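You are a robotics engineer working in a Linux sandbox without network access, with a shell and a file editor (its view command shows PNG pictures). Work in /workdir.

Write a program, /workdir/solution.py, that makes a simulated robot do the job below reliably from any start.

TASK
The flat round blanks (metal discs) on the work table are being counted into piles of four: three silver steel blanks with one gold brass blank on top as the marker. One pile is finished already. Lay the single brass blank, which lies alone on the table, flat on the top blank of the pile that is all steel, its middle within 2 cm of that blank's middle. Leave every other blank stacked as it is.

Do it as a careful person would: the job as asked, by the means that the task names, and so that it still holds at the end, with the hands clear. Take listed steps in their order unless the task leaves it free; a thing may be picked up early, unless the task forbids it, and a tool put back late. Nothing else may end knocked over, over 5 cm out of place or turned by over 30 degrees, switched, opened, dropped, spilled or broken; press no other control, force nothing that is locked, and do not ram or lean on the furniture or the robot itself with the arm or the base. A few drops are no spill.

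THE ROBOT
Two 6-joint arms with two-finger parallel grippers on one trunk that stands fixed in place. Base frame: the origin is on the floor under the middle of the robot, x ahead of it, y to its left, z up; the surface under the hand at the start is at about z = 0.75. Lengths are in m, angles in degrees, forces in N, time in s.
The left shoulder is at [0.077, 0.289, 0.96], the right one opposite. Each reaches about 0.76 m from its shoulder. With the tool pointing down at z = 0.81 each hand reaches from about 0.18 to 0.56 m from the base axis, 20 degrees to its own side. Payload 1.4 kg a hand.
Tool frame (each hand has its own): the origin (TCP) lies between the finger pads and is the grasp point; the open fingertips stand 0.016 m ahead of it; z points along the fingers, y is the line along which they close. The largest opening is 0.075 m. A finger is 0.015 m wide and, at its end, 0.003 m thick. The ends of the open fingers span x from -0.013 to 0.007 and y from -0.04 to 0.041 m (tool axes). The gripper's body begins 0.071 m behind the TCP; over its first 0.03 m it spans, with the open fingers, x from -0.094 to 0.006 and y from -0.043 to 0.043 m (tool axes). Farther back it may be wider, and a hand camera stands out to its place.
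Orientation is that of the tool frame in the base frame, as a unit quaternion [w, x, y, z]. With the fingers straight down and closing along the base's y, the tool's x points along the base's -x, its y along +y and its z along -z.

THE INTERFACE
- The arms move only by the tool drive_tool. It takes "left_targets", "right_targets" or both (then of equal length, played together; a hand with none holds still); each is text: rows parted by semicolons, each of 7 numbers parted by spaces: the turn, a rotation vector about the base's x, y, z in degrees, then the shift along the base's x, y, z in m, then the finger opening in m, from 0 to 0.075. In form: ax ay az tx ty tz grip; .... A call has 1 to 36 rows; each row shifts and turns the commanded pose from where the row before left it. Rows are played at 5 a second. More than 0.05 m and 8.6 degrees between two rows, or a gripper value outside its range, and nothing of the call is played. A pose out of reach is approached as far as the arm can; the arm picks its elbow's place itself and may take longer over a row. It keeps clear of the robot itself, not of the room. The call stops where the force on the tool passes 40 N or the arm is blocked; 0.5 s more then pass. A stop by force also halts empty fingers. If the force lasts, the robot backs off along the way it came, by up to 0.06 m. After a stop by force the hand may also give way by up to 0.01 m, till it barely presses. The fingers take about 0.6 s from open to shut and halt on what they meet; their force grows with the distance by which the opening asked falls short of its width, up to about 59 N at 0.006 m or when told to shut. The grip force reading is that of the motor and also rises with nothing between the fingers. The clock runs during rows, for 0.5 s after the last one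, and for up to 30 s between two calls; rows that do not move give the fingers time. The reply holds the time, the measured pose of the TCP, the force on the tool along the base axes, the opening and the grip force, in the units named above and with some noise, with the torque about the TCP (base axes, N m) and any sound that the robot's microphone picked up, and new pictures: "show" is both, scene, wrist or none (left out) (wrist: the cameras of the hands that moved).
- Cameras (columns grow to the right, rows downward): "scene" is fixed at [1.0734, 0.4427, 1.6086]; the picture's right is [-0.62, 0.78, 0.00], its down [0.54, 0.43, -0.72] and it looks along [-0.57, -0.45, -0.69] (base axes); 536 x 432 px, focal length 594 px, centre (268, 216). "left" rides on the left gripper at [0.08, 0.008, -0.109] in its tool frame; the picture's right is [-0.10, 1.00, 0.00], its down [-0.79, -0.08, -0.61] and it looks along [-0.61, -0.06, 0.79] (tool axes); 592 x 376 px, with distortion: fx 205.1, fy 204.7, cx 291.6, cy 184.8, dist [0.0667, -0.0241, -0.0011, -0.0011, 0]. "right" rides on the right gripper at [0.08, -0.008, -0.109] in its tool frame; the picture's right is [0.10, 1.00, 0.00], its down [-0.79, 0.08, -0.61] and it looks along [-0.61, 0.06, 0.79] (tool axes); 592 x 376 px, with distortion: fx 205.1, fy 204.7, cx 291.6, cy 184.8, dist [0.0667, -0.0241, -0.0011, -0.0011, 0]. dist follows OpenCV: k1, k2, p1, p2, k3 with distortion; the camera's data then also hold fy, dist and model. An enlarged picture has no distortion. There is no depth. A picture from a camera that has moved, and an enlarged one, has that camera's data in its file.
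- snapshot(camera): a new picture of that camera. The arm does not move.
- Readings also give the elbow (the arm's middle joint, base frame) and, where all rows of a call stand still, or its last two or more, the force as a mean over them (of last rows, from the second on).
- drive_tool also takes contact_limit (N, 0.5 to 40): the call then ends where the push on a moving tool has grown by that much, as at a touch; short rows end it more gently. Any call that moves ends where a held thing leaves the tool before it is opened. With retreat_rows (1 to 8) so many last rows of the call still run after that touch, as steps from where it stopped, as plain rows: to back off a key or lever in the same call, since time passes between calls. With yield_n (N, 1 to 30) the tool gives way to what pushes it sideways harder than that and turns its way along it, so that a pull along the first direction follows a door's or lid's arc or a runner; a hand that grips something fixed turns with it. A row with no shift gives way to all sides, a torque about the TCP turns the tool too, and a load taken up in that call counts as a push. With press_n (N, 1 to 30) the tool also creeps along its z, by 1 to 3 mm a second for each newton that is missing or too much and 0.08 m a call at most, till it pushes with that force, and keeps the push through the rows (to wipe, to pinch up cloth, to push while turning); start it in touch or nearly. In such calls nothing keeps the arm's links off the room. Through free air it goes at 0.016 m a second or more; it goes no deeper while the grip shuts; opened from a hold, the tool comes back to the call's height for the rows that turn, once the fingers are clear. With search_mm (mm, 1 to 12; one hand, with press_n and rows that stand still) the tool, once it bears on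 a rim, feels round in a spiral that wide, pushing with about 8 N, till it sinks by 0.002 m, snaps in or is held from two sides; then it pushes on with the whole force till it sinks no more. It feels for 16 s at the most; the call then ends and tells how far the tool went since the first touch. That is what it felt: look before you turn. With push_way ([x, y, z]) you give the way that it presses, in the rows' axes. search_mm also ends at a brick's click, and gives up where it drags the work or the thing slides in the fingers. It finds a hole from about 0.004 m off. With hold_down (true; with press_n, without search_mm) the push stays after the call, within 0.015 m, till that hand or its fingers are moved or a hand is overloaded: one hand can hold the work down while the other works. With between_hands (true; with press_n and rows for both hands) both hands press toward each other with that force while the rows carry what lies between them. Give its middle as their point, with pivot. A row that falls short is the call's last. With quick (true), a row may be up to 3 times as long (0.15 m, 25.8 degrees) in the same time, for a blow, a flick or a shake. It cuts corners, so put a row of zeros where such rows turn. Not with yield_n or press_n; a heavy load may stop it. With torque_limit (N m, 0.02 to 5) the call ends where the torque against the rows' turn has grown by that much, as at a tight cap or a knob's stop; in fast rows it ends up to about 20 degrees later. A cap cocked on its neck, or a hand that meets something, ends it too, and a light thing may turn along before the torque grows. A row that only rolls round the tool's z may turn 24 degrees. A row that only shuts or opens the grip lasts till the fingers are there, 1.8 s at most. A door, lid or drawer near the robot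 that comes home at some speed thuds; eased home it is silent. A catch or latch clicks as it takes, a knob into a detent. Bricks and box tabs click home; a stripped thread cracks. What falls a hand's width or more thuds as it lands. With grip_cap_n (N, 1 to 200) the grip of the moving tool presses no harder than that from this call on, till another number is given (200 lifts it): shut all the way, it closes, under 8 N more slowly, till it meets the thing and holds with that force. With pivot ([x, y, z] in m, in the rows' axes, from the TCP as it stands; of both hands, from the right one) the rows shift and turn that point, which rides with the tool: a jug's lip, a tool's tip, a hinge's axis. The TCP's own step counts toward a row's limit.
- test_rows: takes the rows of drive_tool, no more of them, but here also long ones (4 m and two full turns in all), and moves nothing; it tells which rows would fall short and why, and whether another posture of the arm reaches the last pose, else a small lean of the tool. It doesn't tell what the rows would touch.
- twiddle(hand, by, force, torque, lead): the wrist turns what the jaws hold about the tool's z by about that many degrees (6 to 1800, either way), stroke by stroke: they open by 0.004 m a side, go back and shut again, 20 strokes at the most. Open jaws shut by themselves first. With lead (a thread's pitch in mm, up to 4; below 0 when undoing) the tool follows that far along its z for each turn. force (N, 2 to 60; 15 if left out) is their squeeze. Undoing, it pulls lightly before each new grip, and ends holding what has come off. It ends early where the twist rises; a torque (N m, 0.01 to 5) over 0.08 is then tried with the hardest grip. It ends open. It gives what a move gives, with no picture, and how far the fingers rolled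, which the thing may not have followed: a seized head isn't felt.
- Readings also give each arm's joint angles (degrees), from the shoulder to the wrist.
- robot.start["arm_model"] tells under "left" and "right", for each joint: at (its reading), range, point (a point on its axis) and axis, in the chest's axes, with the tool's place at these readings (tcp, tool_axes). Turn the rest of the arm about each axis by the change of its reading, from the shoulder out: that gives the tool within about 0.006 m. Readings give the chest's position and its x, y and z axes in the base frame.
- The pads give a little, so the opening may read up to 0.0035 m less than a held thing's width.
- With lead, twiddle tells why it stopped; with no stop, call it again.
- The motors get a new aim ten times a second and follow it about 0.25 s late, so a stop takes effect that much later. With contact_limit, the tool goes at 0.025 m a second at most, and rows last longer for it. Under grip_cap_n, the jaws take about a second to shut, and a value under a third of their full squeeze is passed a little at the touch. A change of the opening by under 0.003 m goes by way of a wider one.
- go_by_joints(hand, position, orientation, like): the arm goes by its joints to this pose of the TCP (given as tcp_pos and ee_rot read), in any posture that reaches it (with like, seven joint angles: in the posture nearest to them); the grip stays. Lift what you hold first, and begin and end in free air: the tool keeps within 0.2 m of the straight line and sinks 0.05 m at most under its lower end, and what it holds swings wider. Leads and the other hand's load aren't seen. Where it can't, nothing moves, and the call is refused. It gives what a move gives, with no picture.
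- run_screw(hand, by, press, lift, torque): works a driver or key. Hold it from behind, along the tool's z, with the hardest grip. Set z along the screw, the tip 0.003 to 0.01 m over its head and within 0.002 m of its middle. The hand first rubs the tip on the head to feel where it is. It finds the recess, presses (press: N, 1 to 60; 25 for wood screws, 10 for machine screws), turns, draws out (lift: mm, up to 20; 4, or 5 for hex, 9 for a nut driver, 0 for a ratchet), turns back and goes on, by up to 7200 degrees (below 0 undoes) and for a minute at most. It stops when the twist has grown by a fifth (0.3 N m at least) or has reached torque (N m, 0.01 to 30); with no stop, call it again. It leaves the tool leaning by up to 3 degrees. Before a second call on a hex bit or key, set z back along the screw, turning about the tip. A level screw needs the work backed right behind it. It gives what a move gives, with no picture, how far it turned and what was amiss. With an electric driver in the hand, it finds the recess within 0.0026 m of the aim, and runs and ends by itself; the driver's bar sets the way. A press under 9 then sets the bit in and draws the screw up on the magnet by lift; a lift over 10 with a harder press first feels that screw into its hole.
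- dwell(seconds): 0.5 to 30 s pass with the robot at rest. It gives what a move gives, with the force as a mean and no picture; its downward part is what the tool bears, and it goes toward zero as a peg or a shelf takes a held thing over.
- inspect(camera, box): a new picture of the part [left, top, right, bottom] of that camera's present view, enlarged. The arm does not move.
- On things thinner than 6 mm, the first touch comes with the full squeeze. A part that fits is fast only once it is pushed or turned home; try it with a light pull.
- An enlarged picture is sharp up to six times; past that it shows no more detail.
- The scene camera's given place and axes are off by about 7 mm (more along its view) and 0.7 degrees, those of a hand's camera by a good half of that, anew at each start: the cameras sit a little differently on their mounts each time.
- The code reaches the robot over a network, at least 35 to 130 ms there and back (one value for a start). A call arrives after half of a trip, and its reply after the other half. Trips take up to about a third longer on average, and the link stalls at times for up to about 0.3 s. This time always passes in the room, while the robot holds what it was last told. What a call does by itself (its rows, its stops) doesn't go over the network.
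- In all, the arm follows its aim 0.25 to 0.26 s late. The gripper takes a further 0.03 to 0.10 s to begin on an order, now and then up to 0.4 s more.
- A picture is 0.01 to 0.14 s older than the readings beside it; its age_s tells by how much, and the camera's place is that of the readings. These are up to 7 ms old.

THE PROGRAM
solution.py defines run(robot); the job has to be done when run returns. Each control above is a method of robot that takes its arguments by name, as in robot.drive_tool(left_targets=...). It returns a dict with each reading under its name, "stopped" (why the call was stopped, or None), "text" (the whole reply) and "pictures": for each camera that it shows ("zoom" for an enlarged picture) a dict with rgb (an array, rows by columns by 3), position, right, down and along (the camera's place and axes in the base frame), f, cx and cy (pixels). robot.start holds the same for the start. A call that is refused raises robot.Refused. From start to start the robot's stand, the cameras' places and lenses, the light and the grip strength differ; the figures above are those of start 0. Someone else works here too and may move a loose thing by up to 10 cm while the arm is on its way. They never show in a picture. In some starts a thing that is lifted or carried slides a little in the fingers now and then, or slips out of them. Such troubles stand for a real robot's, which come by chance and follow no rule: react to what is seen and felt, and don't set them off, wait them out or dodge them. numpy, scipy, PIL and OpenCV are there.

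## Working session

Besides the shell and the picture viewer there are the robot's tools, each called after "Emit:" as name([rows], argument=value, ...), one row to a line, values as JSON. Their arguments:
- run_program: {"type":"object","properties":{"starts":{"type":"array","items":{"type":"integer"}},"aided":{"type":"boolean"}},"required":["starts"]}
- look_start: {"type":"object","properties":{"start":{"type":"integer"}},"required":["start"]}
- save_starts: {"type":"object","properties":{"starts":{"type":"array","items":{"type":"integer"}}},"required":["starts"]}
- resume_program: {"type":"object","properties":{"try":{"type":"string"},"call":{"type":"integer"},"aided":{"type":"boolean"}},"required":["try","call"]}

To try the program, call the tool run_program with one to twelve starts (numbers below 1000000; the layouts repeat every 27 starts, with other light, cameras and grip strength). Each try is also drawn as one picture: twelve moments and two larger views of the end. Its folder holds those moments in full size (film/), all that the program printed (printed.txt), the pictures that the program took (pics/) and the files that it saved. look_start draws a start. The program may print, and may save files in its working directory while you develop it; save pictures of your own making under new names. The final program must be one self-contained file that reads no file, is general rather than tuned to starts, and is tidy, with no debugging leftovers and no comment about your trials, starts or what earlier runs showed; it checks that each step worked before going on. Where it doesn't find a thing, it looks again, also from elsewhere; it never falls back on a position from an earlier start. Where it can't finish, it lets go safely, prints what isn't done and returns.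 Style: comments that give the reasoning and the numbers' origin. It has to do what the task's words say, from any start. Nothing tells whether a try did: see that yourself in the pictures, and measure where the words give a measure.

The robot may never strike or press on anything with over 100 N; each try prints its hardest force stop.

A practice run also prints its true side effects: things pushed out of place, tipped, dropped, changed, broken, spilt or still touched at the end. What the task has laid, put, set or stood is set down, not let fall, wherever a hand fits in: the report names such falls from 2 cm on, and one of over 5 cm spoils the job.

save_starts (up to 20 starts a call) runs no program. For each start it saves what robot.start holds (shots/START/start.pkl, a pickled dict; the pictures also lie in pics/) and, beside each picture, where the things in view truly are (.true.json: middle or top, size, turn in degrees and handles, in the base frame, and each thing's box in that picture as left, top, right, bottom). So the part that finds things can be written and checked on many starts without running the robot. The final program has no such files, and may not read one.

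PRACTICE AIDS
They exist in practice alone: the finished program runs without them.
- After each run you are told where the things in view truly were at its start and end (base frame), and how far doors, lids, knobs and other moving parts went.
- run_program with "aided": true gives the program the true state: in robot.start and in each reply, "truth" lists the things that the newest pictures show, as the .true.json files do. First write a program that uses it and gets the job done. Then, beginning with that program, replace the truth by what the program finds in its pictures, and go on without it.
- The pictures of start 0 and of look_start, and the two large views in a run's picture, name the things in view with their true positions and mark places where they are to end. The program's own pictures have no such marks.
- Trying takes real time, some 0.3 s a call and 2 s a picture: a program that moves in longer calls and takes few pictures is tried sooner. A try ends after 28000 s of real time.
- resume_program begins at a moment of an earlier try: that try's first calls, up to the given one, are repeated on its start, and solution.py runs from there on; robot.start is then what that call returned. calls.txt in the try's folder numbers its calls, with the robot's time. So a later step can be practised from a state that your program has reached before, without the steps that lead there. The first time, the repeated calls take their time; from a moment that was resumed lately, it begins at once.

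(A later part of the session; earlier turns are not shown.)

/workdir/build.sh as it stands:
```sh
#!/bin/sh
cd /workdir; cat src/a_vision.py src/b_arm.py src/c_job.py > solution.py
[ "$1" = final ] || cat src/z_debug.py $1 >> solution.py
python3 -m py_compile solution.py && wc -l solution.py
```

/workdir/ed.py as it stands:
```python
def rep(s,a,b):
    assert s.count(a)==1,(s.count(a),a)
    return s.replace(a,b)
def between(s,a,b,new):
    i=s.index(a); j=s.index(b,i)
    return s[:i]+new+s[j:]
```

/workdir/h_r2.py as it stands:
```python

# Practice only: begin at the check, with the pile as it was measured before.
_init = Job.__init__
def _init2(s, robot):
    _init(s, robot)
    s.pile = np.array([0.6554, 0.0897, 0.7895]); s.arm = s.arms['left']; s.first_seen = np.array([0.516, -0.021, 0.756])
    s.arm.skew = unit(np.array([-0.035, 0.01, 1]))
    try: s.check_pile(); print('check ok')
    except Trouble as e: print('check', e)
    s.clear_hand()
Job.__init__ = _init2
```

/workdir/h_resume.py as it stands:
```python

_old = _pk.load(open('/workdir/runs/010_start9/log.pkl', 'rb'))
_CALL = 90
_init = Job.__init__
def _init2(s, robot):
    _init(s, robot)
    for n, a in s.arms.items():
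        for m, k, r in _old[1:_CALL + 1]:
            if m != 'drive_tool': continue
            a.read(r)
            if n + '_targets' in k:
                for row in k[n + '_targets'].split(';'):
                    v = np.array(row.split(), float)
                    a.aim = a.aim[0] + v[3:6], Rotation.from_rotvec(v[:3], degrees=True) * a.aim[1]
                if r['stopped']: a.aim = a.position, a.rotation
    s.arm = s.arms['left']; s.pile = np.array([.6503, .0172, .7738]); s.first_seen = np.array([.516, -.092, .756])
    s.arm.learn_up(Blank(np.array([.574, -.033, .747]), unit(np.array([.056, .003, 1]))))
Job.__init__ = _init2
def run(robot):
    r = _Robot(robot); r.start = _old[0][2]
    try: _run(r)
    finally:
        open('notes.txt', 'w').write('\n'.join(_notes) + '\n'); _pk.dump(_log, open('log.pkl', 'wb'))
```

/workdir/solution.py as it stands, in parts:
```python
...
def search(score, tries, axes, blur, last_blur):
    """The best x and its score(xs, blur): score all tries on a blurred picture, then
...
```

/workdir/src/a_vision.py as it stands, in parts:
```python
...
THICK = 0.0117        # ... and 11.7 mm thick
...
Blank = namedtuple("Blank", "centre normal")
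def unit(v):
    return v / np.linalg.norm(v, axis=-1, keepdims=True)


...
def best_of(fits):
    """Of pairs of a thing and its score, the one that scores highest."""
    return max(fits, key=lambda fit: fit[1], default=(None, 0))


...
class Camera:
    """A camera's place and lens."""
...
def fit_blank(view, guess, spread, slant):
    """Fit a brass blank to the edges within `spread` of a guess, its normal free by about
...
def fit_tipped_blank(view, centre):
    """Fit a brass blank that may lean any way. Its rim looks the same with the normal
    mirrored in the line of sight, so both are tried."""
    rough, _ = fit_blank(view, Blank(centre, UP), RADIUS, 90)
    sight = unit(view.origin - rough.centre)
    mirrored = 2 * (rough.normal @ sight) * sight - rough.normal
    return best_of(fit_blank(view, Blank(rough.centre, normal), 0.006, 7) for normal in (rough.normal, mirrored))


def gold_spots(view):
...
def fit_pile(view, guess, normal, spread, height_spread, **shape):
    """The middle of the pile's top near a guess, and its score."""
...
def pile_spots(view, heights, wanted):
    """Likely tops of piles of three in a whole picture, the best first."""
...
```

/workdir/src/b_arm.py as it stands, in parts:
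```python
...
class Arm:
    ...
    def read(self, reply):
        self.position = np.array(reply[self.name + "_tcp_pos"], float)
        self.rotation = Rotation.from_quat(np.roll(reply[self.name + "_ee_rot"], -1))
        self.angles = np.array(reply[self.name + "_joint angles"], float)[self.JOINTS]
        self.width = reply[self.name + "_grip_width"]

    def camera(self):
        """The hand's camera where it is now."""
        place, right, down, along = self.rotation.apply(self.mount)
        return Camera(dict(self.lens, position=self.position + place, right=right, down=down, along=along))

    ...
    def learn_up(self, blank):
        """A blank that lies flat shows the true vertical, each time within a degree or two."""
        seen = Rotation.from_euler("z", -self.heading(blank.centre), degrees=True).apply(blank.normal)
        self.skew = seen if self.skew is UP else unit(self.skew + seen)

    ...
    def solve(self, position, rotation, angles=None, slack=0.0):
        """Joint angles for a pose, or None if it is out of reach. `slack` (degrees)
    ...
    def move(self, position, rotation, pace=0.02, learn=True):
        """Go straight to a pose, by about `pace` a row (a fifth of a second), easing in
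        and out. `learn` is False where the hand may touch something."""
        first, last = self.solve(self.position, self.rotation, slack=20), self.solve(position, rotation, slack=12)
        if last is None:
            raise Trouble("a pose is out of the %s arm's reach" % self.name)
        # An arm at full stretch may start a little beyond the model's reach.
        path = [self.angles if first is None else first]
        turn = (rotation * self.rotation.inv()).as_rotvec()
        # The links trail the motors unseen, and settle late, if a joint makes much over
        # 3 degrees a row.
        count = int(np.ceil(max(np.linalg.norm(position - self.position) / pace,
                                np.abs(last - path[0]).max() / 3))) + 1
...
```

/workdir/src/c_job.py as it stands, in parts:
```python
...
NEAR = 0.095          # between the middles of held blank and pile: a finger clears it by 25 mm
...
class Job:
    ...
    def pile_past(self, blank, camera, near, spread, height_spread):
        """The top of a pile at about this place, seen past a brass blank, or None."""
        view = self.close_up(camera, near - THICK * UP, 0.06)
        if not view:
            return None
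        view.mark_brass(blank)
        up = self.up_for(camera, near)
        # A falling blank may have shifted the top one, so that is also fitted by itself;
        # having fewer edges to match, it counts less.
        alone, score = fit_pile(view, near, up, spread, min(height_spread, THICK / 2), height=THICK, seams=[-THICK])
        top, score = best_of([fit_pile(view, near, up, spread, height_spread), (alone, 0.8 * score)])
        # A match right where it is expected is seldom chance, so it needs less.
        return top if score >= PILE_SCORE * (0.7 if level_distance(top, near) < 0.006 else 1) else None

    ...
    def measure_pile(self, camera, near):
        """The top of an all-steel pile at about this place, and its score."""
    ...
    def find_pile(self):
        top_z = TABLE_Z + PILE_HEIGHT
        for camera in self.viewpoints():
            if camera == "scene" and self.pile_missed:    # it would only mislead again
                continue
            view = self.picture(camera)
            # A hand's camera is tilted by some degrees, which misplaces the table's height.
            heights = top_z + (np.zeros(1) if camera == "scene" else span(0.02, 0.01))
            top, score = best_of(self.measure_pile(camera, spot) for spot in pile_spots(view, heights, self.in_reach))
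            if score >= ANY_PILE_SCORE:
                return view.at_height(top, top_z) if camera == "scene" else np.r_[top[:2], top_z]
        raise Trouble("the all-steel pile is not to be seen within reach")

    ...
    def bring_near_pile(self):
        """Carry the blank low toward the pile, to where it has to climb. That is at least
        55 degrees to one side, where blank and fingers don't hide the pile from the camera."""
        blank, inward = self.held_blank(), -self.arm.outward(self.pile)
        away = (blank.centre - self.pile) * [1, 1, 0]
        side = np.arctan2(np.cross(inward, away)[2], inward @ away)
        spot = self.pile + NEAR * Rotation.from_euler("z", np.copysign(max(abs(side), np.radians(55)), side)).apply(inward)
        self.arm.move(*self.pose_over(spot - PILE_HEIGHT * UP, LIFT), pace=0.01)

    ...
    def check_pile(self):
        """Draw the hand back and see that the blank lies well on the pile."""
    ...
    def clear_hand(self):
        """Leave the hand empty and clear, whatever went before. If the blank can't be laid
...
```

Emit:
resume_program(try="018_start31", call=248, aided=true)

```text
start 31: the program crashed; ended at 528 s after 0 calls; force stops 0; side effects: none; picture: runs/019_start31/film.png
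truly, at the start (base frame, m): brass blank middle [0.516, -0.021, 0.756], turned -135.0 degrees; steel blank middle [0.651, 0.085, 0.779], turned -135.0 degrees; white measure button middle [0.414, -0.372, 0.776], slid to -0.0 (shut 0.0, open 0.004); gauge probe middle [0.506, -0.414, 0.975], slid to 0.0 (shut 0.0, open 0.11); steel blank middle [0.651, 0.085, 0.767], turned -135.0 degrees; steel blank middle [0.651, 0.085, 0.756], turned -135.0 degrees; green wheel button middle [0.332, -0.467, 0.814], slid to -0.0 (shut 0.0, open 0.004); second table drawer middle [0.561, 0.038, 0.63], slid to 0.0 (shut 0.0, open 0.34); third table drawer middle [0.21, -0.314, 0.63], slid to 0.0 (shut 0.0, open 0.34); red stop button middle [0.293, -0.506, 0.814], slid to -0.0 (shut 0.0, open 0.004); blue cycle button middle [0.255, -0.544, 0.814], slid to -0.0 (shut 0.0, open 0.004)
truly, at the end (base frame, m): brass blank middle [0.658, 0.09, 0.791], turned 124.0 degrees; steel blank middle [0.658, 0.089, 0.779], turned -135.0 degrees; steel blank middle [0.651, 0.085, 0.767], turned -135.0 degrees; steel blank middle [0.651, 0.085, 0.756], turned -135.0 degrees; second table drawer middle [0.561, 0.038, 0.63], slid to 0.0 (shut 0.0, open 0.34); green wheel button middle [0.332, -0.467, 0.814], slid to -0.0 (shut 0.0, open 0.004); white measure button middle [0.414, -0.372, 0.776], slid to -0.0 (shut 0.0, open 0.004); red stop button middle [0.293, -0.506, 0.814], slid to -0.0 (shut 0.0, open 0.004); blue cycle button middle [0.255, -0.544, 0.814], slid to -0.0 (shut 0.0, open 0.004); yellow reset button middle [0.296, -0.586, 0.814], slid to -0.0 (shut 0.0, open 0.004); hatch switch middle [0.205, -0.594, 0.822], turned to 0.0 degrees (shut 0.0, open 90.0); third table drawer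 middle [0.21, -0.314, 0.63], slid to 0.0 (shut 0.0, open 0.34); first table drawer middle [0.875, 0.351, 0.63], slid to 0.0 (shut 0.0, open 0.34); main switch middle [0.274, -0.663, 0.821], turned to 90.0 degrees (shut 0.0, open 90.0); chuck switch middle [0.148, -0.651, 0.822], turned to 0.0 degrees (shut 0.0, open 90.0)
truly, parts that move: white measure button slides from 0 (shut) to 4 (open) mm: -0 at the start, -0 to -0 on the way, -0 at the end; gauge probe slides from 0 (shut) to 110 (open) mm: 0 at the start, 0 to 0 on the way, 0 at the end; green wheel button slides from 0 (shut) to 4 (open) mm: -0 at the start, -0 to -0 on the way, -0 at the end; second table drawer slides from 0 (shut) to 340 (open) mm: 0 at the start, 0 to 0 on the way, 0 at the end; third table drawer slides from 0 (shut) to 340 (open) mm: 0 at the start, 0 to 0 on the way, 0 at the end; red stop button slides from 0 (shut) to 4 (open) mm: -0 at the start, -0 to -0 on the way, -0 at the end; blue cycle button slides from 0 (shut) to 4 (open) mm: -0 at the start, -0 to -0 on the way, -0 at the end; first table drawer slides from 0 (shut) to 340 (open) mm: 0 at the start, 0 to 0 on the way, 0 at the end
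Traceback (most recent call last):
  File "solution.py", line 1203, in run
    try: _run(_Robot(robot))
         ~~~~^^^^^^^^^^^^^^^
  File "solution.py", line 1141, in run
    job = Job(robot)
  File "solution.py", line 1210, in _init2
    _init(s, robot)
    ~~~~~^^^^^^^^^^
  File "solution.py", line 657, in __init__
    self.arms = {name: Arm(robot, name) for name in ("left", "right")}
                       ~~~^^^^^^^^^^^^^
  File "solution.py", line 459, in __init__
    camera = robot.start["pictures"][name]
             ~~~~~~~~~~~~~~~~~~~~~~~^^^^^^
KeyError: 'left'
```

```bash
cd /workdir && python3 - <<'E'
s=open('h_resume.py').read()
s=s.replace('010_start9','018_start31').replace('_CALL = 90','_CALL = 248')
s=s.replace("if r['stopped']: a.aim","if r['stopped'] or 'out of reach' in r['text']: a.aim")
s=s.replace("[.6503, .0172, .7738]","[0.6554, 0.0897, 0.7895]").replace("[.516, -.092, .756]","[.516, -.021, .756]")
s=s.replace("    s.arm.learn_up(Blank(np.array([.574, -.033, .747]), unit(np.array([.056, .003, 1]))))\n","""    s.arm.learn_up(Blank(np.array([.639, -.025, .76]), unit(np.array([-.04, .003, 1]))))
    try: s.check_pile(); print('check ok')
    except Trouble as e: print('check', e)
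    s.clear_hand()
""")
open('h_r2.py','w').write(s)
E
./build.sh h_r2.py
```

```text
1231 solution.py
```

Emit:
resume_program(try="018_start31", call=248, aided=true)

```text
start 31: the program ran to its end; ended at 552 s after 12 calls; force stops 0; side effects: none; picture: runs/020_start31/film.png
truly, at the start (base frame, m): brass blank middle [0.516, -0.021, 0.756], turned -135.0 degrees; steel blank middle [0.651, 0.085, 0.779], turned -135.0 degrees; white measure button middle [0.414, -0.372, 0.776], slid to -0.0 (shut 0.0, open 0.004); gauge probe middle [0.506, -0.414, 0.975], slid to 0.0 (shut 0.0, open 0.11); steel blank middle [0.651, 0.085, 0.767], turned -135.0 degrees; steel blank middle [0.651, 0.085, 0.756], turned -135.0 degrees; green wheel button middle [0.332, -0.467, 0.814], slid to -0.0 (shut 0.0, open 0.004); second table drawer middle [0.561, 0.038, 0.63], slid to 0.0 (shut 0.0, open 0.34); third table drawer middle [0.21, -0.314, 0.63], slid to 0.0 (shut 0.0, open 0.34); red stop button middle [0.293, -0.506, 0.814], slid to -0.0 (shut 0.0, open 0.004); blue cycle button middle [0.255, -0.544, 0.814], slid to -0.0 (shut 0.0, open 0.004)
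truly, at the end (base frame, m): brass blank middle [0.658, 0.09, 0.791], turned 124.0 degrees; steel blank middle [0.658, 0.089, 0.779], turned -135.0 degrees; steel blank middle [0.651, 0.085, 0.767], turned -135.0 degrees; steel blank middle [0.651, 0.085, 0.756], turned -135.0 degrees; green wheel button middle [0.332, -0.467, 0.814], slid to -0.0 (shut 0.0, open 0.004); gauge probe middle [0.506, -0.414, 0.975], slid to 0.0 (shut 0.0, open 0.11); second table drawer middle [0.561, 0.038, 0.63], slid to 0.0 (shut 0.0, open 0.34); white measure button middle [0.414, -0.372, 0.776], slid to -0.0 (shut 0.0, open 0.004); red stop button middle [0.293, -0.506, 0.814], slid to -0.0 (shut 0.0, open 0.004); blue cycle button middle [0.255, -0.544, 0.814], slid to -0.0 (shut 0.0, open 0.004); yellow reset button middle [0.296, -0.586, 0.814], slid to -0.0 (shut 0.0, open 0.004); hatch switch middle [0.205, -0.594, 0.822], turned to 0.0 degrees (shut 0.0, open 90.0); brass blank middle [0.863, 0.127, 0.791], turned -135.0 degrees; steel blank middle [0.863, 0.127, 0.779], turned -135.0 degrees; steel blank middle [0.863, 0.127, 0.767], turned -135.0 degrees; aluminium bearing housing middle [0.806, -0.057, 0.775], turned -117.0 degrees
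truly, parts that move: white measure button slides from 0 (shut) to 4 (open) mm: -0 at the start, -0 to -0 on the way, -0 at the end; gauge probe slides from 0 (shut) to 110 (open) mm: 0 at the start, 0 to 0 on the way, 0 at the end; green wheel button slides from 0 (shut) to 4 (open) mm: -0 at the start, -0 to -0 on the way, -0 at the end; second table drawer slides from 0 (shut) to 340 (open) mm: 0 at the start, 0 to 0 on the way, 0 at the end; third table drawer slides from 0 (shut) to 340 (open) mm: 0 at the start, 0 to 0 on the way, 0 at the end; red stop button slides from 0 (shut) to 4 (open) mm: -0 at the start, -0 to -0 on the way, -0 at the end; blue cycle button slides from 0 (shut) to 4 (open) mm: -0 at the start, -0 to -0 on the way, -0 at the end; yellow reset button slides from 0 (shut) to 4 (open) mm: -0 at the start, -0 to -0 on the way, -0 at the end
check ok
The brass blank lies on the steel pile.
```

```bash
cd /workdir && ./build.sh final && (python3 -m pyflakes solution.py 2>&1 | head; awk 'length>112{print FNR": "length}' solution.py; python3 - <<'E'
import ast,re,collections
src=open('solution.py').read(); t=ast.parse(src)
names=[n.name for n in ast.walk(t) if isinstance(n,(ast.FunctionDef,ast.ClassDef))]
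names+=[x.id for n in t.body if isinstance(n,ast.Assign) for x in ast.walk(n) if isinstance(x,ast.Name) and isinstance(x.ctx,ast.Store)]
names+=list({x.attr for x in ast.walk(t) if isinstance(x,ast.Attribute) and isinstance(x.ctx,ast.Store)})
print([n for n in names if len(re.findall(r'\b%s\b'%n,src))<2])
print([l for l in src.split('\n') if re.search(r'trial|debug|truth|start \d|earlier run|open\(|pickle',l)])
E
); grep -n "" solution.py | sed -n '655,720p'
```

```text
1153 solution.py
python3.13: No module named pyflakes
323: 113
549: 114
672: 113
765: 116
798: 118
1027: 123
[]
[]
655:    def __init__(self, robot):
656:        self.robot = robot
657:        self.arms = {name: Arm(robot, name) for name in ("left", "right")}
658:        self.arm = None            # the arm at work
659:        self.plan = None
660:        self.pile = None           # the middle of the steel pile's top
661:        self.pile_missed = False   # it wasn't where the hand's camera last looked for it
662:        self.first_seen = None     # the blank's middle when it was first found
663:        self.held = None           # the blank in the fingers, in the tool frame
664:
665:    # ---- finding
666:
667:    def picture(self, camera):
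668:        return View(self.robot.snapshot(camera=camera)["pictures"][camera])
669:
670:    def close_up(self, camera, point, extent):
671:        """An enlarged picture around a point, or None if that is out of the camera's view."""
672:        lens = Camera(self.robot.start["pictures"]["scene"]) if camera == "scene" else self.arms[camera].camera()
673:        box = lens.box_around(point, extent)
674:        return box and View(self.robot.inspect(camera=camera, box=box)["pictures"]["zoom"])
675:
676:    def hand_view(self, point, extent):
677:        view = self.close_up(self.arm.name, point, extent)
678:        if not view:
679:            raise Trouble("the work is out of the %s hand's view" % self.arm.name)
680:        return view
681:
682:    def up_for(self, camera, point):
683:        return UP if camera == "scene" else self.arms[camera].up_at(point)
684:
685:    def in_reach(self, points):
686:        """Ahead of the trunk, and within an arm's 0.76 m less what pointing down costs."""
687:        spans = [np.linalg.norm((points - arm.shoulder)[..., :2], axis=-1) for arm in self.arms.values()]
688:        return (points[..., 0] > 0.2) & (np.minimum(*spans) < 0.72)
689:
690:    def is_on_pile(self, blank):
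691:        return (level_distance(blank.centre, self.pile) < 2 * RADIUS
692:                and blank.centre[2] > self.pile[2] - THICK and not is_tipped(blank))
693:
694:    def viewpoints(self):
695:        """The cameras to search with, one after the other. When those at hand have shown
696:        nothing, each hand in turn looks over the table from above, which also takes it
697:        out of the scene camera's way."""
698:        yield from [self.arm.name, "scene"] if self.arm else ["scene", *self.arms]
699:        for arm in self.arms.values():
700:            self.work_with(arm)
701:            inward = -np.sign(arm.shoulder[1])
702:            for heading in (20 * inward, 45 * inward):
703:                place = arm.shoulder + Rotation.from_euler("z", heading, degrees=True).apply([0.4, 0, 0])
704:                arm.move(np.r_[place[:2], TABLE_Z + 0.18], leaning(heading, 25))
705:                yield from (arm.name, "scene")
706:
707:    def measure_blank(self, camera, expected):
708:        """The brass blank where it is expected or close by, measured in an enlarged
709:        picture, or None."""
710:        view = self.close_up(camera, expected.centre, 0.045)
711:        if not view:
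712:            return None
713:        # The scene camera is far off, but its axes are true within a degree.
714:        spread, slant = (0.012, 0) if camera == "scene" else (0.005, 7)
715:        spots = [on_table if camera == "scene" else by_size for by_size, on_table in gold_spots(view)]
716:        spots = [spot for spot in spots if level_distance(spot, expected.centre) < 0.1][:1]
717:        blank, score = best_of(fit_blank(view, Blank(centre, expected.normal), spread, slant)
718:                               for centre in [expected.centre, *spots])
719:        if score < CLEAR_SCORE and spots:    # after a fall it may lean on the pile
720:            tipped, tipped_score = fit_tipped_blank(view, spots[0])
```

```bash
cd /workdir && python3 - <<'E'
from ed import *
s=open('src/c_job.py').read()
s=rep(s,'''        lens = Camera(self.robot.start["pictures"]["scene"]) if camera == "scene" else self.arms[camera].camera()
''','''        arm = self.arms.get(camera)
        lens = arm.camera() if arm else Camera(self.robot.start["pictures"][camera])
''')
s=rep(s,'''        alone, score = fit_pile(view, near, up, spread, min(height_spread, THICK / 2), height=THICK, seams=[-THICK])
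''','''        alone, score = fit_pile(view, near, up, spread, min(height_spread, THICK / 2),
                                height=THICK, seams=[-THICK])
''')
s=rep(s,'''            top, score = best_of(self.measure_pile(camera, spot) for spot in pile_spots(view, heights, self.in_reach))
''','''            spots = pile_spots(view, heights, self.in_reach)
            top, score = best_of(self.measure_pile(camera, spot) for spot in spots)
''')
s=rep(s,'''        spot = self.pile + NEAR * Rotation.from_euler("z", np.copysign(max(abs(side), np.radians(55)), side)).apply(inward)
''','''        side = np.copysign(max(abs(side), np.radians(55)), side)
        spot = self.pile + NEAR * Rotation.from_euler("z", side).apply(inward)
''')
open('src/c_job.py','w').write(s)
s=open('src/a_vision.py').read()
s=rep(s,'''    return best_of(fit_blank(view, Blank(rough.centre, normal), 0.006, 7) for normal in (rough.normal, mirrored))
''','''    return best_of(fit_blank(view, Blank(rough.centre, normal), 0.006, 7)
                   for normal in (rough.normal, mirrored))
''')
open('src/a_vision.py','w').write(s)
s=open('src/b_arm.py').read()
s=rep(s,'''        first, last = self.solve(self.position, self.rotation, slack=20), self.solve(position, rotation, slack=12)
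''','''        first = self.solve(self.position, self.rotation, slack=20)
        last = self.solve(position, rotation, slack=12)
''')
open('src/b_arm.py','w').write(s)
E
./build.sh final; rm -rf src_020; cp -r src src_020; md5sum solution.py
```

```text
1159 solution.py
658273968b464acee611b4f57cada7d1  solution.py
```

Emit:
run_program(starts=[1001,2114,3227,4340,5453,6566], aided=false)

```text
start 1001: the program ran to its end; ended at 59 s after 39 calls; force stops 0; side effects: none; picture: runs/021_start1001/film.png
truly, at the start (base frame, m): brass blank middle [0.481, -0.057, 0.756], turned -135.0 degrees; steel blank middle [0.615, 0.049, 0.779], turned -135.0 degrees; steel blank middle [0.615, 0.049, 0.767], turned -135.0 degrees; white measure button middle [0.379, -0.407, 0.776], slid to -0.0 (shut 0.0, open 0.004); steel blank middle [0.615, 0.049, 0.756], turned -135.0 degrees; gauge probe middle [0.47, -0.449, 0.975], slid to 0.0 (shut 0.0, open 0.11); second table drawer middle [0.526, 0.002, 0.63], slid to 0.0 (shut 0.0, open 0.34); green wheel button middle [0.297, -0.502, 0.814], slid to -0.0 (shut 0.0, open 0.004); third table drawer middle [0.174, -0.349, 0.63], slid to 0.0 (shut 0.0, open 0.34); aluminium bearing housing middle [0.771, -0.092, 0.775], turned -117.0 degrees; red stop button middle [0.258, -0.541, 0.814], slid to -0.0 (shut 0.0, open 0.004)
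truly, at the end (base frame, m): brass blank middle [0.614, 0.05, 0.791], turned -119.0 degrees; steel blank middle [0.615, 0.049, 0.779], turned -135.0 degrees; steel blank middle [0.615, 0.049, 0.767], turned -135.0 degrees; steel blank middle [0.615, 0.049, 0.756], turned -135.0 degrees; gauge probe middle [0.47, -0.449, 0.975], slid to 0.0 (shut 0.0, open 0.11); second table drawer middle [0.526, 0.002, 0.63], slid to 0.0 (shut 0.0, open 0.34); white measure button middle [0.379, -0.407, 0.776], slid to -0.0 (shut 0.0, open 0.004); green wheel button middle [0.297, -0.502, 0.814], slid to -0.0 (shut 0.0, open 0.004); red stop button middle [0.258, -0.541, 0.814], slid to -0.0 (shut 0.0, open 0.004); blue cycle button middle [0.219, -0.58, 0.814], slid to -0.0 (shut 0.0, open 0.004); brass blank middle [0.827, 0.092, 0.791], turned -135.0 degrees; steel blank middle [0.827, 0.092, 0.779], turned -135.0 degrees; steel blank middle [0.827, 0.092, 0.767], turned -135.0 degrees; steel blank middle [0.827, 0.092, 0.756], turned -135.0 degrees; aluminium bearing housing middle [0.771, -0.092, 0.775], turned -117.0 degrees; yellow reset button middle [0.261, -0.622, 0.814], slid to -0.0 (shut 0.0, open 0.004)
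truly, parts that move: white measure button slides from 0 (shut) to 4 (open) mm: -0 at the start, -0 to -0 on the way, -0 at the end; gauge probe slides from 0 (shut) to 110 (open) mm: 0 at the start, 0 to 0 on the way, 0 at the end; second table drawer slides from 0 (shut) to 340 (open) mm: 0 at the start, 0 to 0 on the way, 0 at the end; green wheel button slides from 0 (shut) to 4 (open) mm: -0 at the start, -0 to -0 on the way, -0 at the end; third table drawer slides from 0 (shut) to 340 (open) mm: 0 at the start, 0 to 0 on the way, 0 at the end; red stop button slides from 0 (shut) to 4 (open) mm: -0 at the start, -0 to -0 on the way, -0 at the end; first table drawer slides from 0 (shut) to 340 (open) mm: 0 at the start, 0 to 0 on the way, 0 at the end; blue cycle button slides from 0 (shut) to 4 (open) mm: -0 at the start, -0 to -0 on the way, -0 at the end
The brass blank lies on the steel pile.

start 2114: the program ran to its end; ended at 60 s after 39 calls; force stops 0; side effects: none; picture: runs/021_start2114/film.png
truly, at the start (base frame, m): brass blank middle [0.481, -0.057, 0.756], turned -135.0 degrees; steel blank middle [0.615, 0.049, 0.779], turned -135.0 degrees; steel blank middle [0.615, 0.049, 0.767], turned -135.0 degrees; steel blank middle [0.615, 0.049, 0.756], turned -135.0 degrees; white measure button middle [0.379, -0.407, 0.776], slid to -0.0 (shut 0.0, open 0.004); gauge probe middle [0.47, -0.449, 0.975], slid to 0.0 (shut 0.0, open 0.11); second table drawer middle [0.526, 0.002, 0.63], slid to 0.0 (shut 0.0, open 0.34); green wheel button middle [0.297, -0.502, 0.814], slid to -0.0 (shut 0.0, open 0.004); red stop button middle [0.258, -0.541, 0.814], slid to -0.0 (shut 0.0, open 0.004); third table drawer middle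 [0.174, -0.349, 0.63], slid to 0.0 (shut 0.0, open 0.34)
truly, at the end (base frame, m): brass blank middle [0.617, 0.048, 0.791], turned -119.0 degrees; steel blank middle [0.615, 0.049, 0.779], turned -135.0 degrees; steel blank middle [0.615, 0.049, 0.767], turned -135.0 degrees; steel blank middle [0.615, 0.049, 0.756], turned -135.0 degrees; second table drawer middle [0.526, 0.002, 0.63], slid to 0.0 (shut 0.0, open 0.34); white measure button middle [0.379, -0.407, 0.776], slid to -0.0 (shut 0.0, open 0.004); green wheel button middle [0.297, -0.502, 0.814], slid to -0.0 (shut 0.0, open 0.004); red stop button middle [0.258, -0.541, 0.814], slid to -0.0 (shut 0.0, open 0.004); blue cycle button middle [0.219, -0.58, 0.814], slid to -0.0 (shut 0.0, open 0.004); brass blank middle [0.827, 0.092, 0.791], turned -135.0 degrees; steel blank middle [0.827, 0.092, 0.779], turned -135.0 degrees; steel blank middle [0.827, 0.092, 0.767], turned -135.0 degrees; steel blank middle [0.827, 0.092, 0.756], turned -135.0 degrees; aluminium bearing housing middle [0.771, -0.092, 0.775], turned -117.0 degrees; yellow reset button middle [0.261, -0.622, 0.814], slid to -0.0 (shut 0.0, open 0.004); hatch switch middle [0.17, -0.629, 0.822], turned to 0.0 degrees (shut 0.0, open 90.0)
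truly, parts that move: white measure button slides from 0 (shut) to 4 (open) mm: -0 at the start, -0 to -0 on the way, -0 at the end; gauge probe slides from 0 (shut) to 110 (open) mm: 0 at the start, 0 to 0 on the way, 0 at the end; second table drawer slides from 0 (shut) to 340 (open) mm: 0 at the start, 0 to 0 on the way, 0 at the end; green wheel button slides from 0 (shut) to 4 (open) mm: -0 at the start, -0 to -0 on the way, -0 at the end; red stop button slides from 0 (shut) to 4 (open) mm: -0 at the start, -0 to -0 on the way, -0 at the end; third table drawer slides from 0 (shut) to 340 (open) mm: 0 at the start, 0 to 0 on the way, 0 at the end; first table drawer slides from 0 (shut) to 340 (open) mm: 0 at the start, 0 to 0 on the way, 0 at the end; blue cycle button slides from 0 (shut) to 4 (open) mm: -0 at the start, -0 to -0 on the way, -0 at the end
The brass blank lies on the steel pile.

start 3227: the program ran to its end; ended at 61 s after 36 calls; force stops 0; side effects: none; picture: runs/021_start3227/film.png
truly, at the start (base frame, m): brass blank middle [0.516, -0.021, 0.756], turned -135.0 degrees; steel blank middle [0.651, 0.085, 0.779], turned -135.0 degrees; white measure button middle [0.414, -0.372, 0.776], slid to -0.0 (shut 0.0, open 0.004); gauge probe middle [0.506, -0.414, 0.975], slid to 0.0 (shut 0.0, open 0.11); third table drawer middle [0.21, -0.314, 0.63], slid to 0.0 (shut 0.0, open 0.34); green wheel button middle [0.332, -0.467, 0.814], slid to -0.0 (shut 0.0, open 0.004); second table drawer middle [0.561, 0.038, 0.63], slid to 0.0 (shut 0.0, open 0.34); steel blank middle [0.651, 0.085, 0.767], turned -135.0 degrees; steel blank middle [0.651, 0.085, 0.756], turned -135.0 degrees
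truly, at the end (base frame, m): brass blank middle [0.652, 0.085, 0.791], turned -120.0 degrees; steel blank middle [0.651, 0.085, 0.779], turned -135.0 degrees; steel blank middle [0.651, 0.085, 0.767], turned -135.0 degrees; steel blank middle [0.651, 0.085, 0.756], turned -135.0 degrees; green wheel button middle [0.332, -0.467, 0.814], slid to -0.0 (shut 0.0, open 0.004); second table drawer middle [0.561, 0.038, 0.63], slid to 0.0 (shut 0.0, open 0.34); white measure button middle [0.414, -0.372, 0.776], slid to -0.0 (shut 0.0, open 0.004); red stop button middle [0.293, -0.506, 0.814], slid to -0.0 (shut 0.0, open 0.004); blue cycle button middle [0.255, -0.544, 0.814], slid to -0.0 (shut 0.0, open 0.004); yellow reset button middle [0.296, -0.586, 0.814], slid to -0.0 (shut 0.0, open 0.004); hatch switch middle [0.205, -0.594, 0.822], turned to 0.0 degrees (shut 0.0, open 90.0); brass blank middle [0.863, 0.127, 0.791], turned -135.0 degrees; steel blank middle [0.863, 0.127, 0.779], turned -135.0 degrees; aluminium bearing housing middle [0.806, -0.057, 0.775], turned -117.0 degrees; steel blank middle [0.863, 0.127, 0.767], turned -135.0 degrees; steel blank middle [0.863, 0.127, 0.756], turned -135.0 degrees
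truly, parts that move: white measure button slides from 0 (shut) to 4 (open) mm: -0 at the start, -0 to -0 on the way, -0 at the end; gauge probe slides from 0 (shut) to 110 (open) mm: 0 at the start, 0 to 0 on the way, 0 at the end; third table drawer slides from 0 (shut) to 340 (open) mm: 0 at the start, 0 to 0 on the way, 0 at the end; green wheel button slides from 0 (shut) to 4 (open) mm: -0 at the start, -0 to -0 on the way, -0 at the end; second table drawer slides from 0 (shut) to 340 (open) mm: 0 at the start, 0 to 0 on the way, 0 at the end; first table drawer slides from 0 (shut) to 340 (open) mm: 0 at the start, 0 to 0 on the way, 0 at the end; red stop button slides from 0 (shut) to 4 (open) mm: -0 at the start, -0 to -0 on the way, -0 at the end; blue cycle button slides from 0 (shut) to 4 (open) mm: -0 at the start, -0 to -0 on the way, -0 at the end
The brass blank lies on the steel pile.

start 4340: the program ran to its end; ended at 61 s after 38 calls; force stops 0; side effects: none; picture: runs/021_start4340/film.png
truly, at the start (base frame, m): brass blank middle [0.481, -0.057, 0.756], turned -135.0 degrees; steel blank middle [0.615, 0.049, 0.779], turned -135.0 degrees; gauge probe middle [0.47, -0.449, 0.975], slid to 0.0 (shut 0.0, open 0.11); white measure button middle [0.379, -0.407, 0.776], slid to -0.0 (shut 0.0, open 0.004); green wheel button middle [0.297, -0.502, 0.814], slid to -0.0 (shut 0.0, open 0.004); steel blank middle [0.615, 0.049, 0.767], turned -135.0 degrees; steel blank middle [0.615, 0.049, 0.756], turned -135.0 degrees; third table drawer middle [0.174, -0.349, 0.63], slid to 0.0 (shut 0.0, open 0.34); second table drawer middle [0.526, 0.002, 0.63], slid to 0.0 (shut 0.0, open 0.34)
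truly, at the end (base frame, m): brass blank middle [0.615, 0.051, 0.791], turned -119.0 degrees; steel blank middle [0.615, 0.049, 0.779], turned -135.0 degrees; steel blank middle [0.615, 0.049, 0.767], turned -135.0 degrees; steel blank middle [0.615, 0.049, 0.756], turned -135.0 degrees; gauge probe middle [0.47, -0.449, 0.975], slid to 0.0 (shut 0.0, open 0.11); second table drawer middle [0.526, 0.002, 0.63], slid to 0.0 (shut 0.0, open 0.34); white measure button middle [0.379, -0.407, 0.776], slid to -0.0 (shut 0.0, open 0.004); green wheel button middle [0.297, -0.502, 0.814], slid to -0.0 (shut 0.0, open 0.004); red stop button middle [0.258, -0.541, 0.814], slid to -0.0 (shut 0.0, open 0.004); blue cycle button middle [0.219, -0.58, 0.814], slid to -0.0 (shut 0.0, open 0.004); brass blank middle [0.827, 0.092, 0.791], turned -135.0 degrees; steel blank middle [0.827, 0.092, 0.779], turned -135.0 degrees; steel blank middle [0.827, 0.092, 0.767], turned -135.0 degrees; steel blank middle [0.827, 0.092, 0.756], turned -135.0 degrees; aluminium bearing housing middle [0.771, -0.092, 0.775], turned -117.0 degrees; yellow reset button middle [0.261, -0.622, 0.814], slid to -0.0 (shut 0.0, open 0.004)
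truly, parts that move: gauge probe slides from 0 (shut) to 110 (open) mm: 0 at the start, 0 to 0 on the way, 0 at the end; white measure button slides from 0 (shut) to 4 (open) mm: -0 at the start, -0 to -0 on the way, -0 at the end; green wheel button slides from 0 (shut) to 4 (open) mm: -0 at the start, -0 to -0 on the way, -0 at the end; third table drawer slides from 0 (shut) to 340 (open) mm: 0 at the start, 0 to 0 on the way, 0 at the end; second table drawer slides from 0 (shut) to 340 (open) mm: 0 at the start, 0 to 0 on the way, 0 at the end; first table drawer slides from 0 (shut) to 340 (open) mm: 0 at the start, 0 to 0 on the way, 0 at the end; red stop button slides from 0 (shut) to 4 (open) mm: -0 at the start, -0 to -0 on the way, -0 at the end; blue cycle button slides from 0 (shut) to 4 (open) mm: -0 at the start, -0 to -0 on the way, -0 at the end
The brass blank lies on the steel pile.

start 5453: the program ran to its end; ended at 61 s after 39 calls; force stops 0; side effects: none; picture: runs/021_start5453/film.png
truly, at the start (base frame, m): brass blank middle [0.481, -0.057, 0.756], turned -135.0 degrees; steel blank middle [0.615, 0.049, 0.779], turned -135.0 degrees; steel blank middle [0.615, 0.049, 0.767], turned -135.0 degrees; steel blank middle [0.615, 0.049, 0.756], turned -135.0 degrees; white measure button middle [0.379, -0.407, 0.776], slid to -0.0 (shut 0.0, open 0.004); gauge probe middle [0.47, -0.449, 0.975], slid to 0.0 (shut 0.0, open 0.11); second table drawer middle [0.526, 0.002, 0.63], slid to 0.0 (shut 0.0, open 0.34); green wheel button middle [0.297, -0.502, 0.814], slid to -0.0 (shut 0.0, open 0.004); third table drawer middle [0.174, -0.349, 0.63], slid to 0.0 (shut 0.0, open 0.34); red stop button middle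 [0.258, -0.541, 0.814], slid to -0.0 (shut 0.0, open 0.004)
truly, at the end (base frame, m): brass blank middle [0.617, 0.049, 0.791], turned -119.0 degrees; steel blank middle [0.615, 0.05, 0.779], turned -135.0 degrees; steel blank middle [0.615, 0.05, 0.767], turned -135.0 degrees; steel blank middle [0.615, 0.05, 0.756], turned -135.0 degrees; gauge probe middle [0.47, -0.449, 0.975], slid to 0.0 (shut 0.0, open 0.11); white measure button middle [0.379, -0.407, 0.776], slid to -0.0 (shut 0.0, open 0.004); second table drawer middle [0.526, 0.002, 0.63], slid to 0.0 (shut 0.0, open 0.34); green wheel button middle [0.297, -0.502, 0.814], slid to -0.0 (shut 0.0, open 0.004); red stop button middle [0.258, -0.541, 0.814], slid to -0.0 (shut 0.0, open 0.004); blue cycle button middle [0.219, -0.58, 0.814], slid to -0.0 (shut 0.0, open 0.004); brass blank middle [0.827, 0.092, 0.791], turned -135.0 degrees; steel blank middle [0.827, 0.092, 0.779], turned -135.0 degrees; steel blank middle [0.827, 0.092, 0.767], turned -135.0 degrees; steel blank middle [0.827, 0.092, 0.756], turned -135.0 degrees; aluminium bearing housing middle [0.771, -0.092, 0.775], turned -117.0 degrees; yellow reset button middle [0.261, -0.622, 0.814], slid to -0.0 (shut 0.0, open 0.004)
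truly, parts that move: white measure button slides from 0 (shut) to 4 (open) mm: -0 at the start, -0 to -0 on the way, -0 at the end; gauge probe slides from 0 (shut) to 110 (open) mm: 0 at the start, 0 to 0 on the way, 0 at the end; second table drawer slides from 0 (shut) to 340 (open) mm: 0 at the start, 0 to 0 on the way, 0 at the end; green wheel button slides from 0 (shut) to 4 (open) mm: -0 at the start, -0 to -0 on the way, -0 at the end; third table drawer slides from 0 (shut) to 340 (open) mm: 0 at the start, 0 to 0 on the way, 0 at the end; red stop button slides from 0 (shut) to 4 (open) mm: -0 at the start, -0 to -0 on the way, -0 at the end; blue cycle button slides from 0 (shut) to 4 (open) mm: -0 at the start, -0 to -0 on the way, -0 at the end; hatch switch turns from 0 (shut) to 90 (open) degrees: 0 at the start, 0 to 0 on the way, 0 at the end
The brass blank lies on the steel pile.

start 6566: the program ran to its end; ended at 61 s after 38 calls; force stops 0; side effects: none; picture: runs/021_start6566/film.png
truly, at the start (base frame, m): brass blank middle [0.481, -0.056, 0.756], turned -135.0 degrees; steel blank middle [0.615, 0.05, 0.779], turned -135.0 degrees; gauge probe middle [0.47, -0.449, 0.975], slid to 0.0 (shut 0.0, open 0.11); white measure button middle [0.379, -0.407, 0.776], slid to -0.0 (shut 0.0, open 0.004); steel blank middle [0.615, 0.05, 0.767], turned -135.0 degrees; steel blank middle [0.615, 0.05, 0.756], turned -135.0 degrees; green wheel button middle [0.297, -0.502, 0.814], slid to -0.0 (shut 0.0, open 0.004); second table drawer middle [0.526, 0.002, 0.63], slid to 0.0 (shut 0.0, open 0.34); third table drawer middle [0.175, -0.349, 0.63], slid to 0.0 (shut 0.0, open 0.34)
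truly, at the end (base frame, m): brass blank middle [0.617, 0.05, 0.791], turned -119.0 degrees; steel blank middle [0.615, 0.05, 0.779], turned -135.0 degrees; steel blank middle [0.615, 0.05, 0.767], turned -135.0 degrees; steel blank middle [0.615, 0.05, 0.756], turned -135.0 degrees; gauge probe middle [0.47, -0.449, 0.975], slid to 0.0 (shut 0.0, open 0.11); white measure button middle [0.379, -0.407, 0.776], slid to -0.0 (shut 0.0, open 0.004); second table drawer middle [0.526, 0.002, 0.63], slid to 0.0 (shut 0.0, open 0.34); green wheel button middle [0.297, -0.502, 0.814], slid to -0.0 (shut 0.0, open 0.004); red stop button middle [0.258, -0.541, 0.814], slid to -0.0 (shut 0.0, open 0.004); blue cycle button middle [0.219, -0.58, 0.814], slid to -0.0 (shut 0.0, open 0.004); brass blank middle [0.827, 0.092, 0.791], turned -135.0 degrees; steel blank middle [0.827, 0.092, 0.779], turned -135.0 degrees; steel blank middle [0.827, 0.092, 0.767], turned -135.0 degrees; steel blank middle [0.827, 0.092, 0.756], turned -135.0 degrees; aluminium bearing housing middle [0.771, -0.092, 0.775], turned -117.0 degrees; yellow reset button middle [0.261, -0.621, 0.814], slid to -0.0 (shut 0.0, open 0.004)
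truly, parts that move: gauge probe slides from 0 (shut) to 110 (open) mm: 0 at the start, 0 to 0 on the way, 0 at the end; white measure button slides from 0 (shut) to 4 (open) mm: -0 at the start, -0 to -0 on the way, -0 at the end; green wheel button slides from 0 (shut) to 4 (open) mm: -0 at the start, -0 to -0 on the way, -0 at the end; second table drawer slides from 0 (shut) to 340 (open) mm: 0 at the start, 0 to 0 on the way, 0 at the end; third table drawer slides from 0 (shut) to 340 (open) mm: 0 at the start, 0 to 0 on the way, 0 at the end; red stop button slides from 0 (shut) to 4 (open) mm: -0 at the start, -0 to -0 on the way, -0 at the end; blue cycle button slides from 0 (shut) to 4 (open) mm: -0 at the start, -0 to -0 on the way, -0 at the end; yellow reset button slides from 0 (shut) to 4 (open) mm: -0 at the start, -0 to -0 on the way, -0 at the end
The brass blank lies on the steel pile.
```

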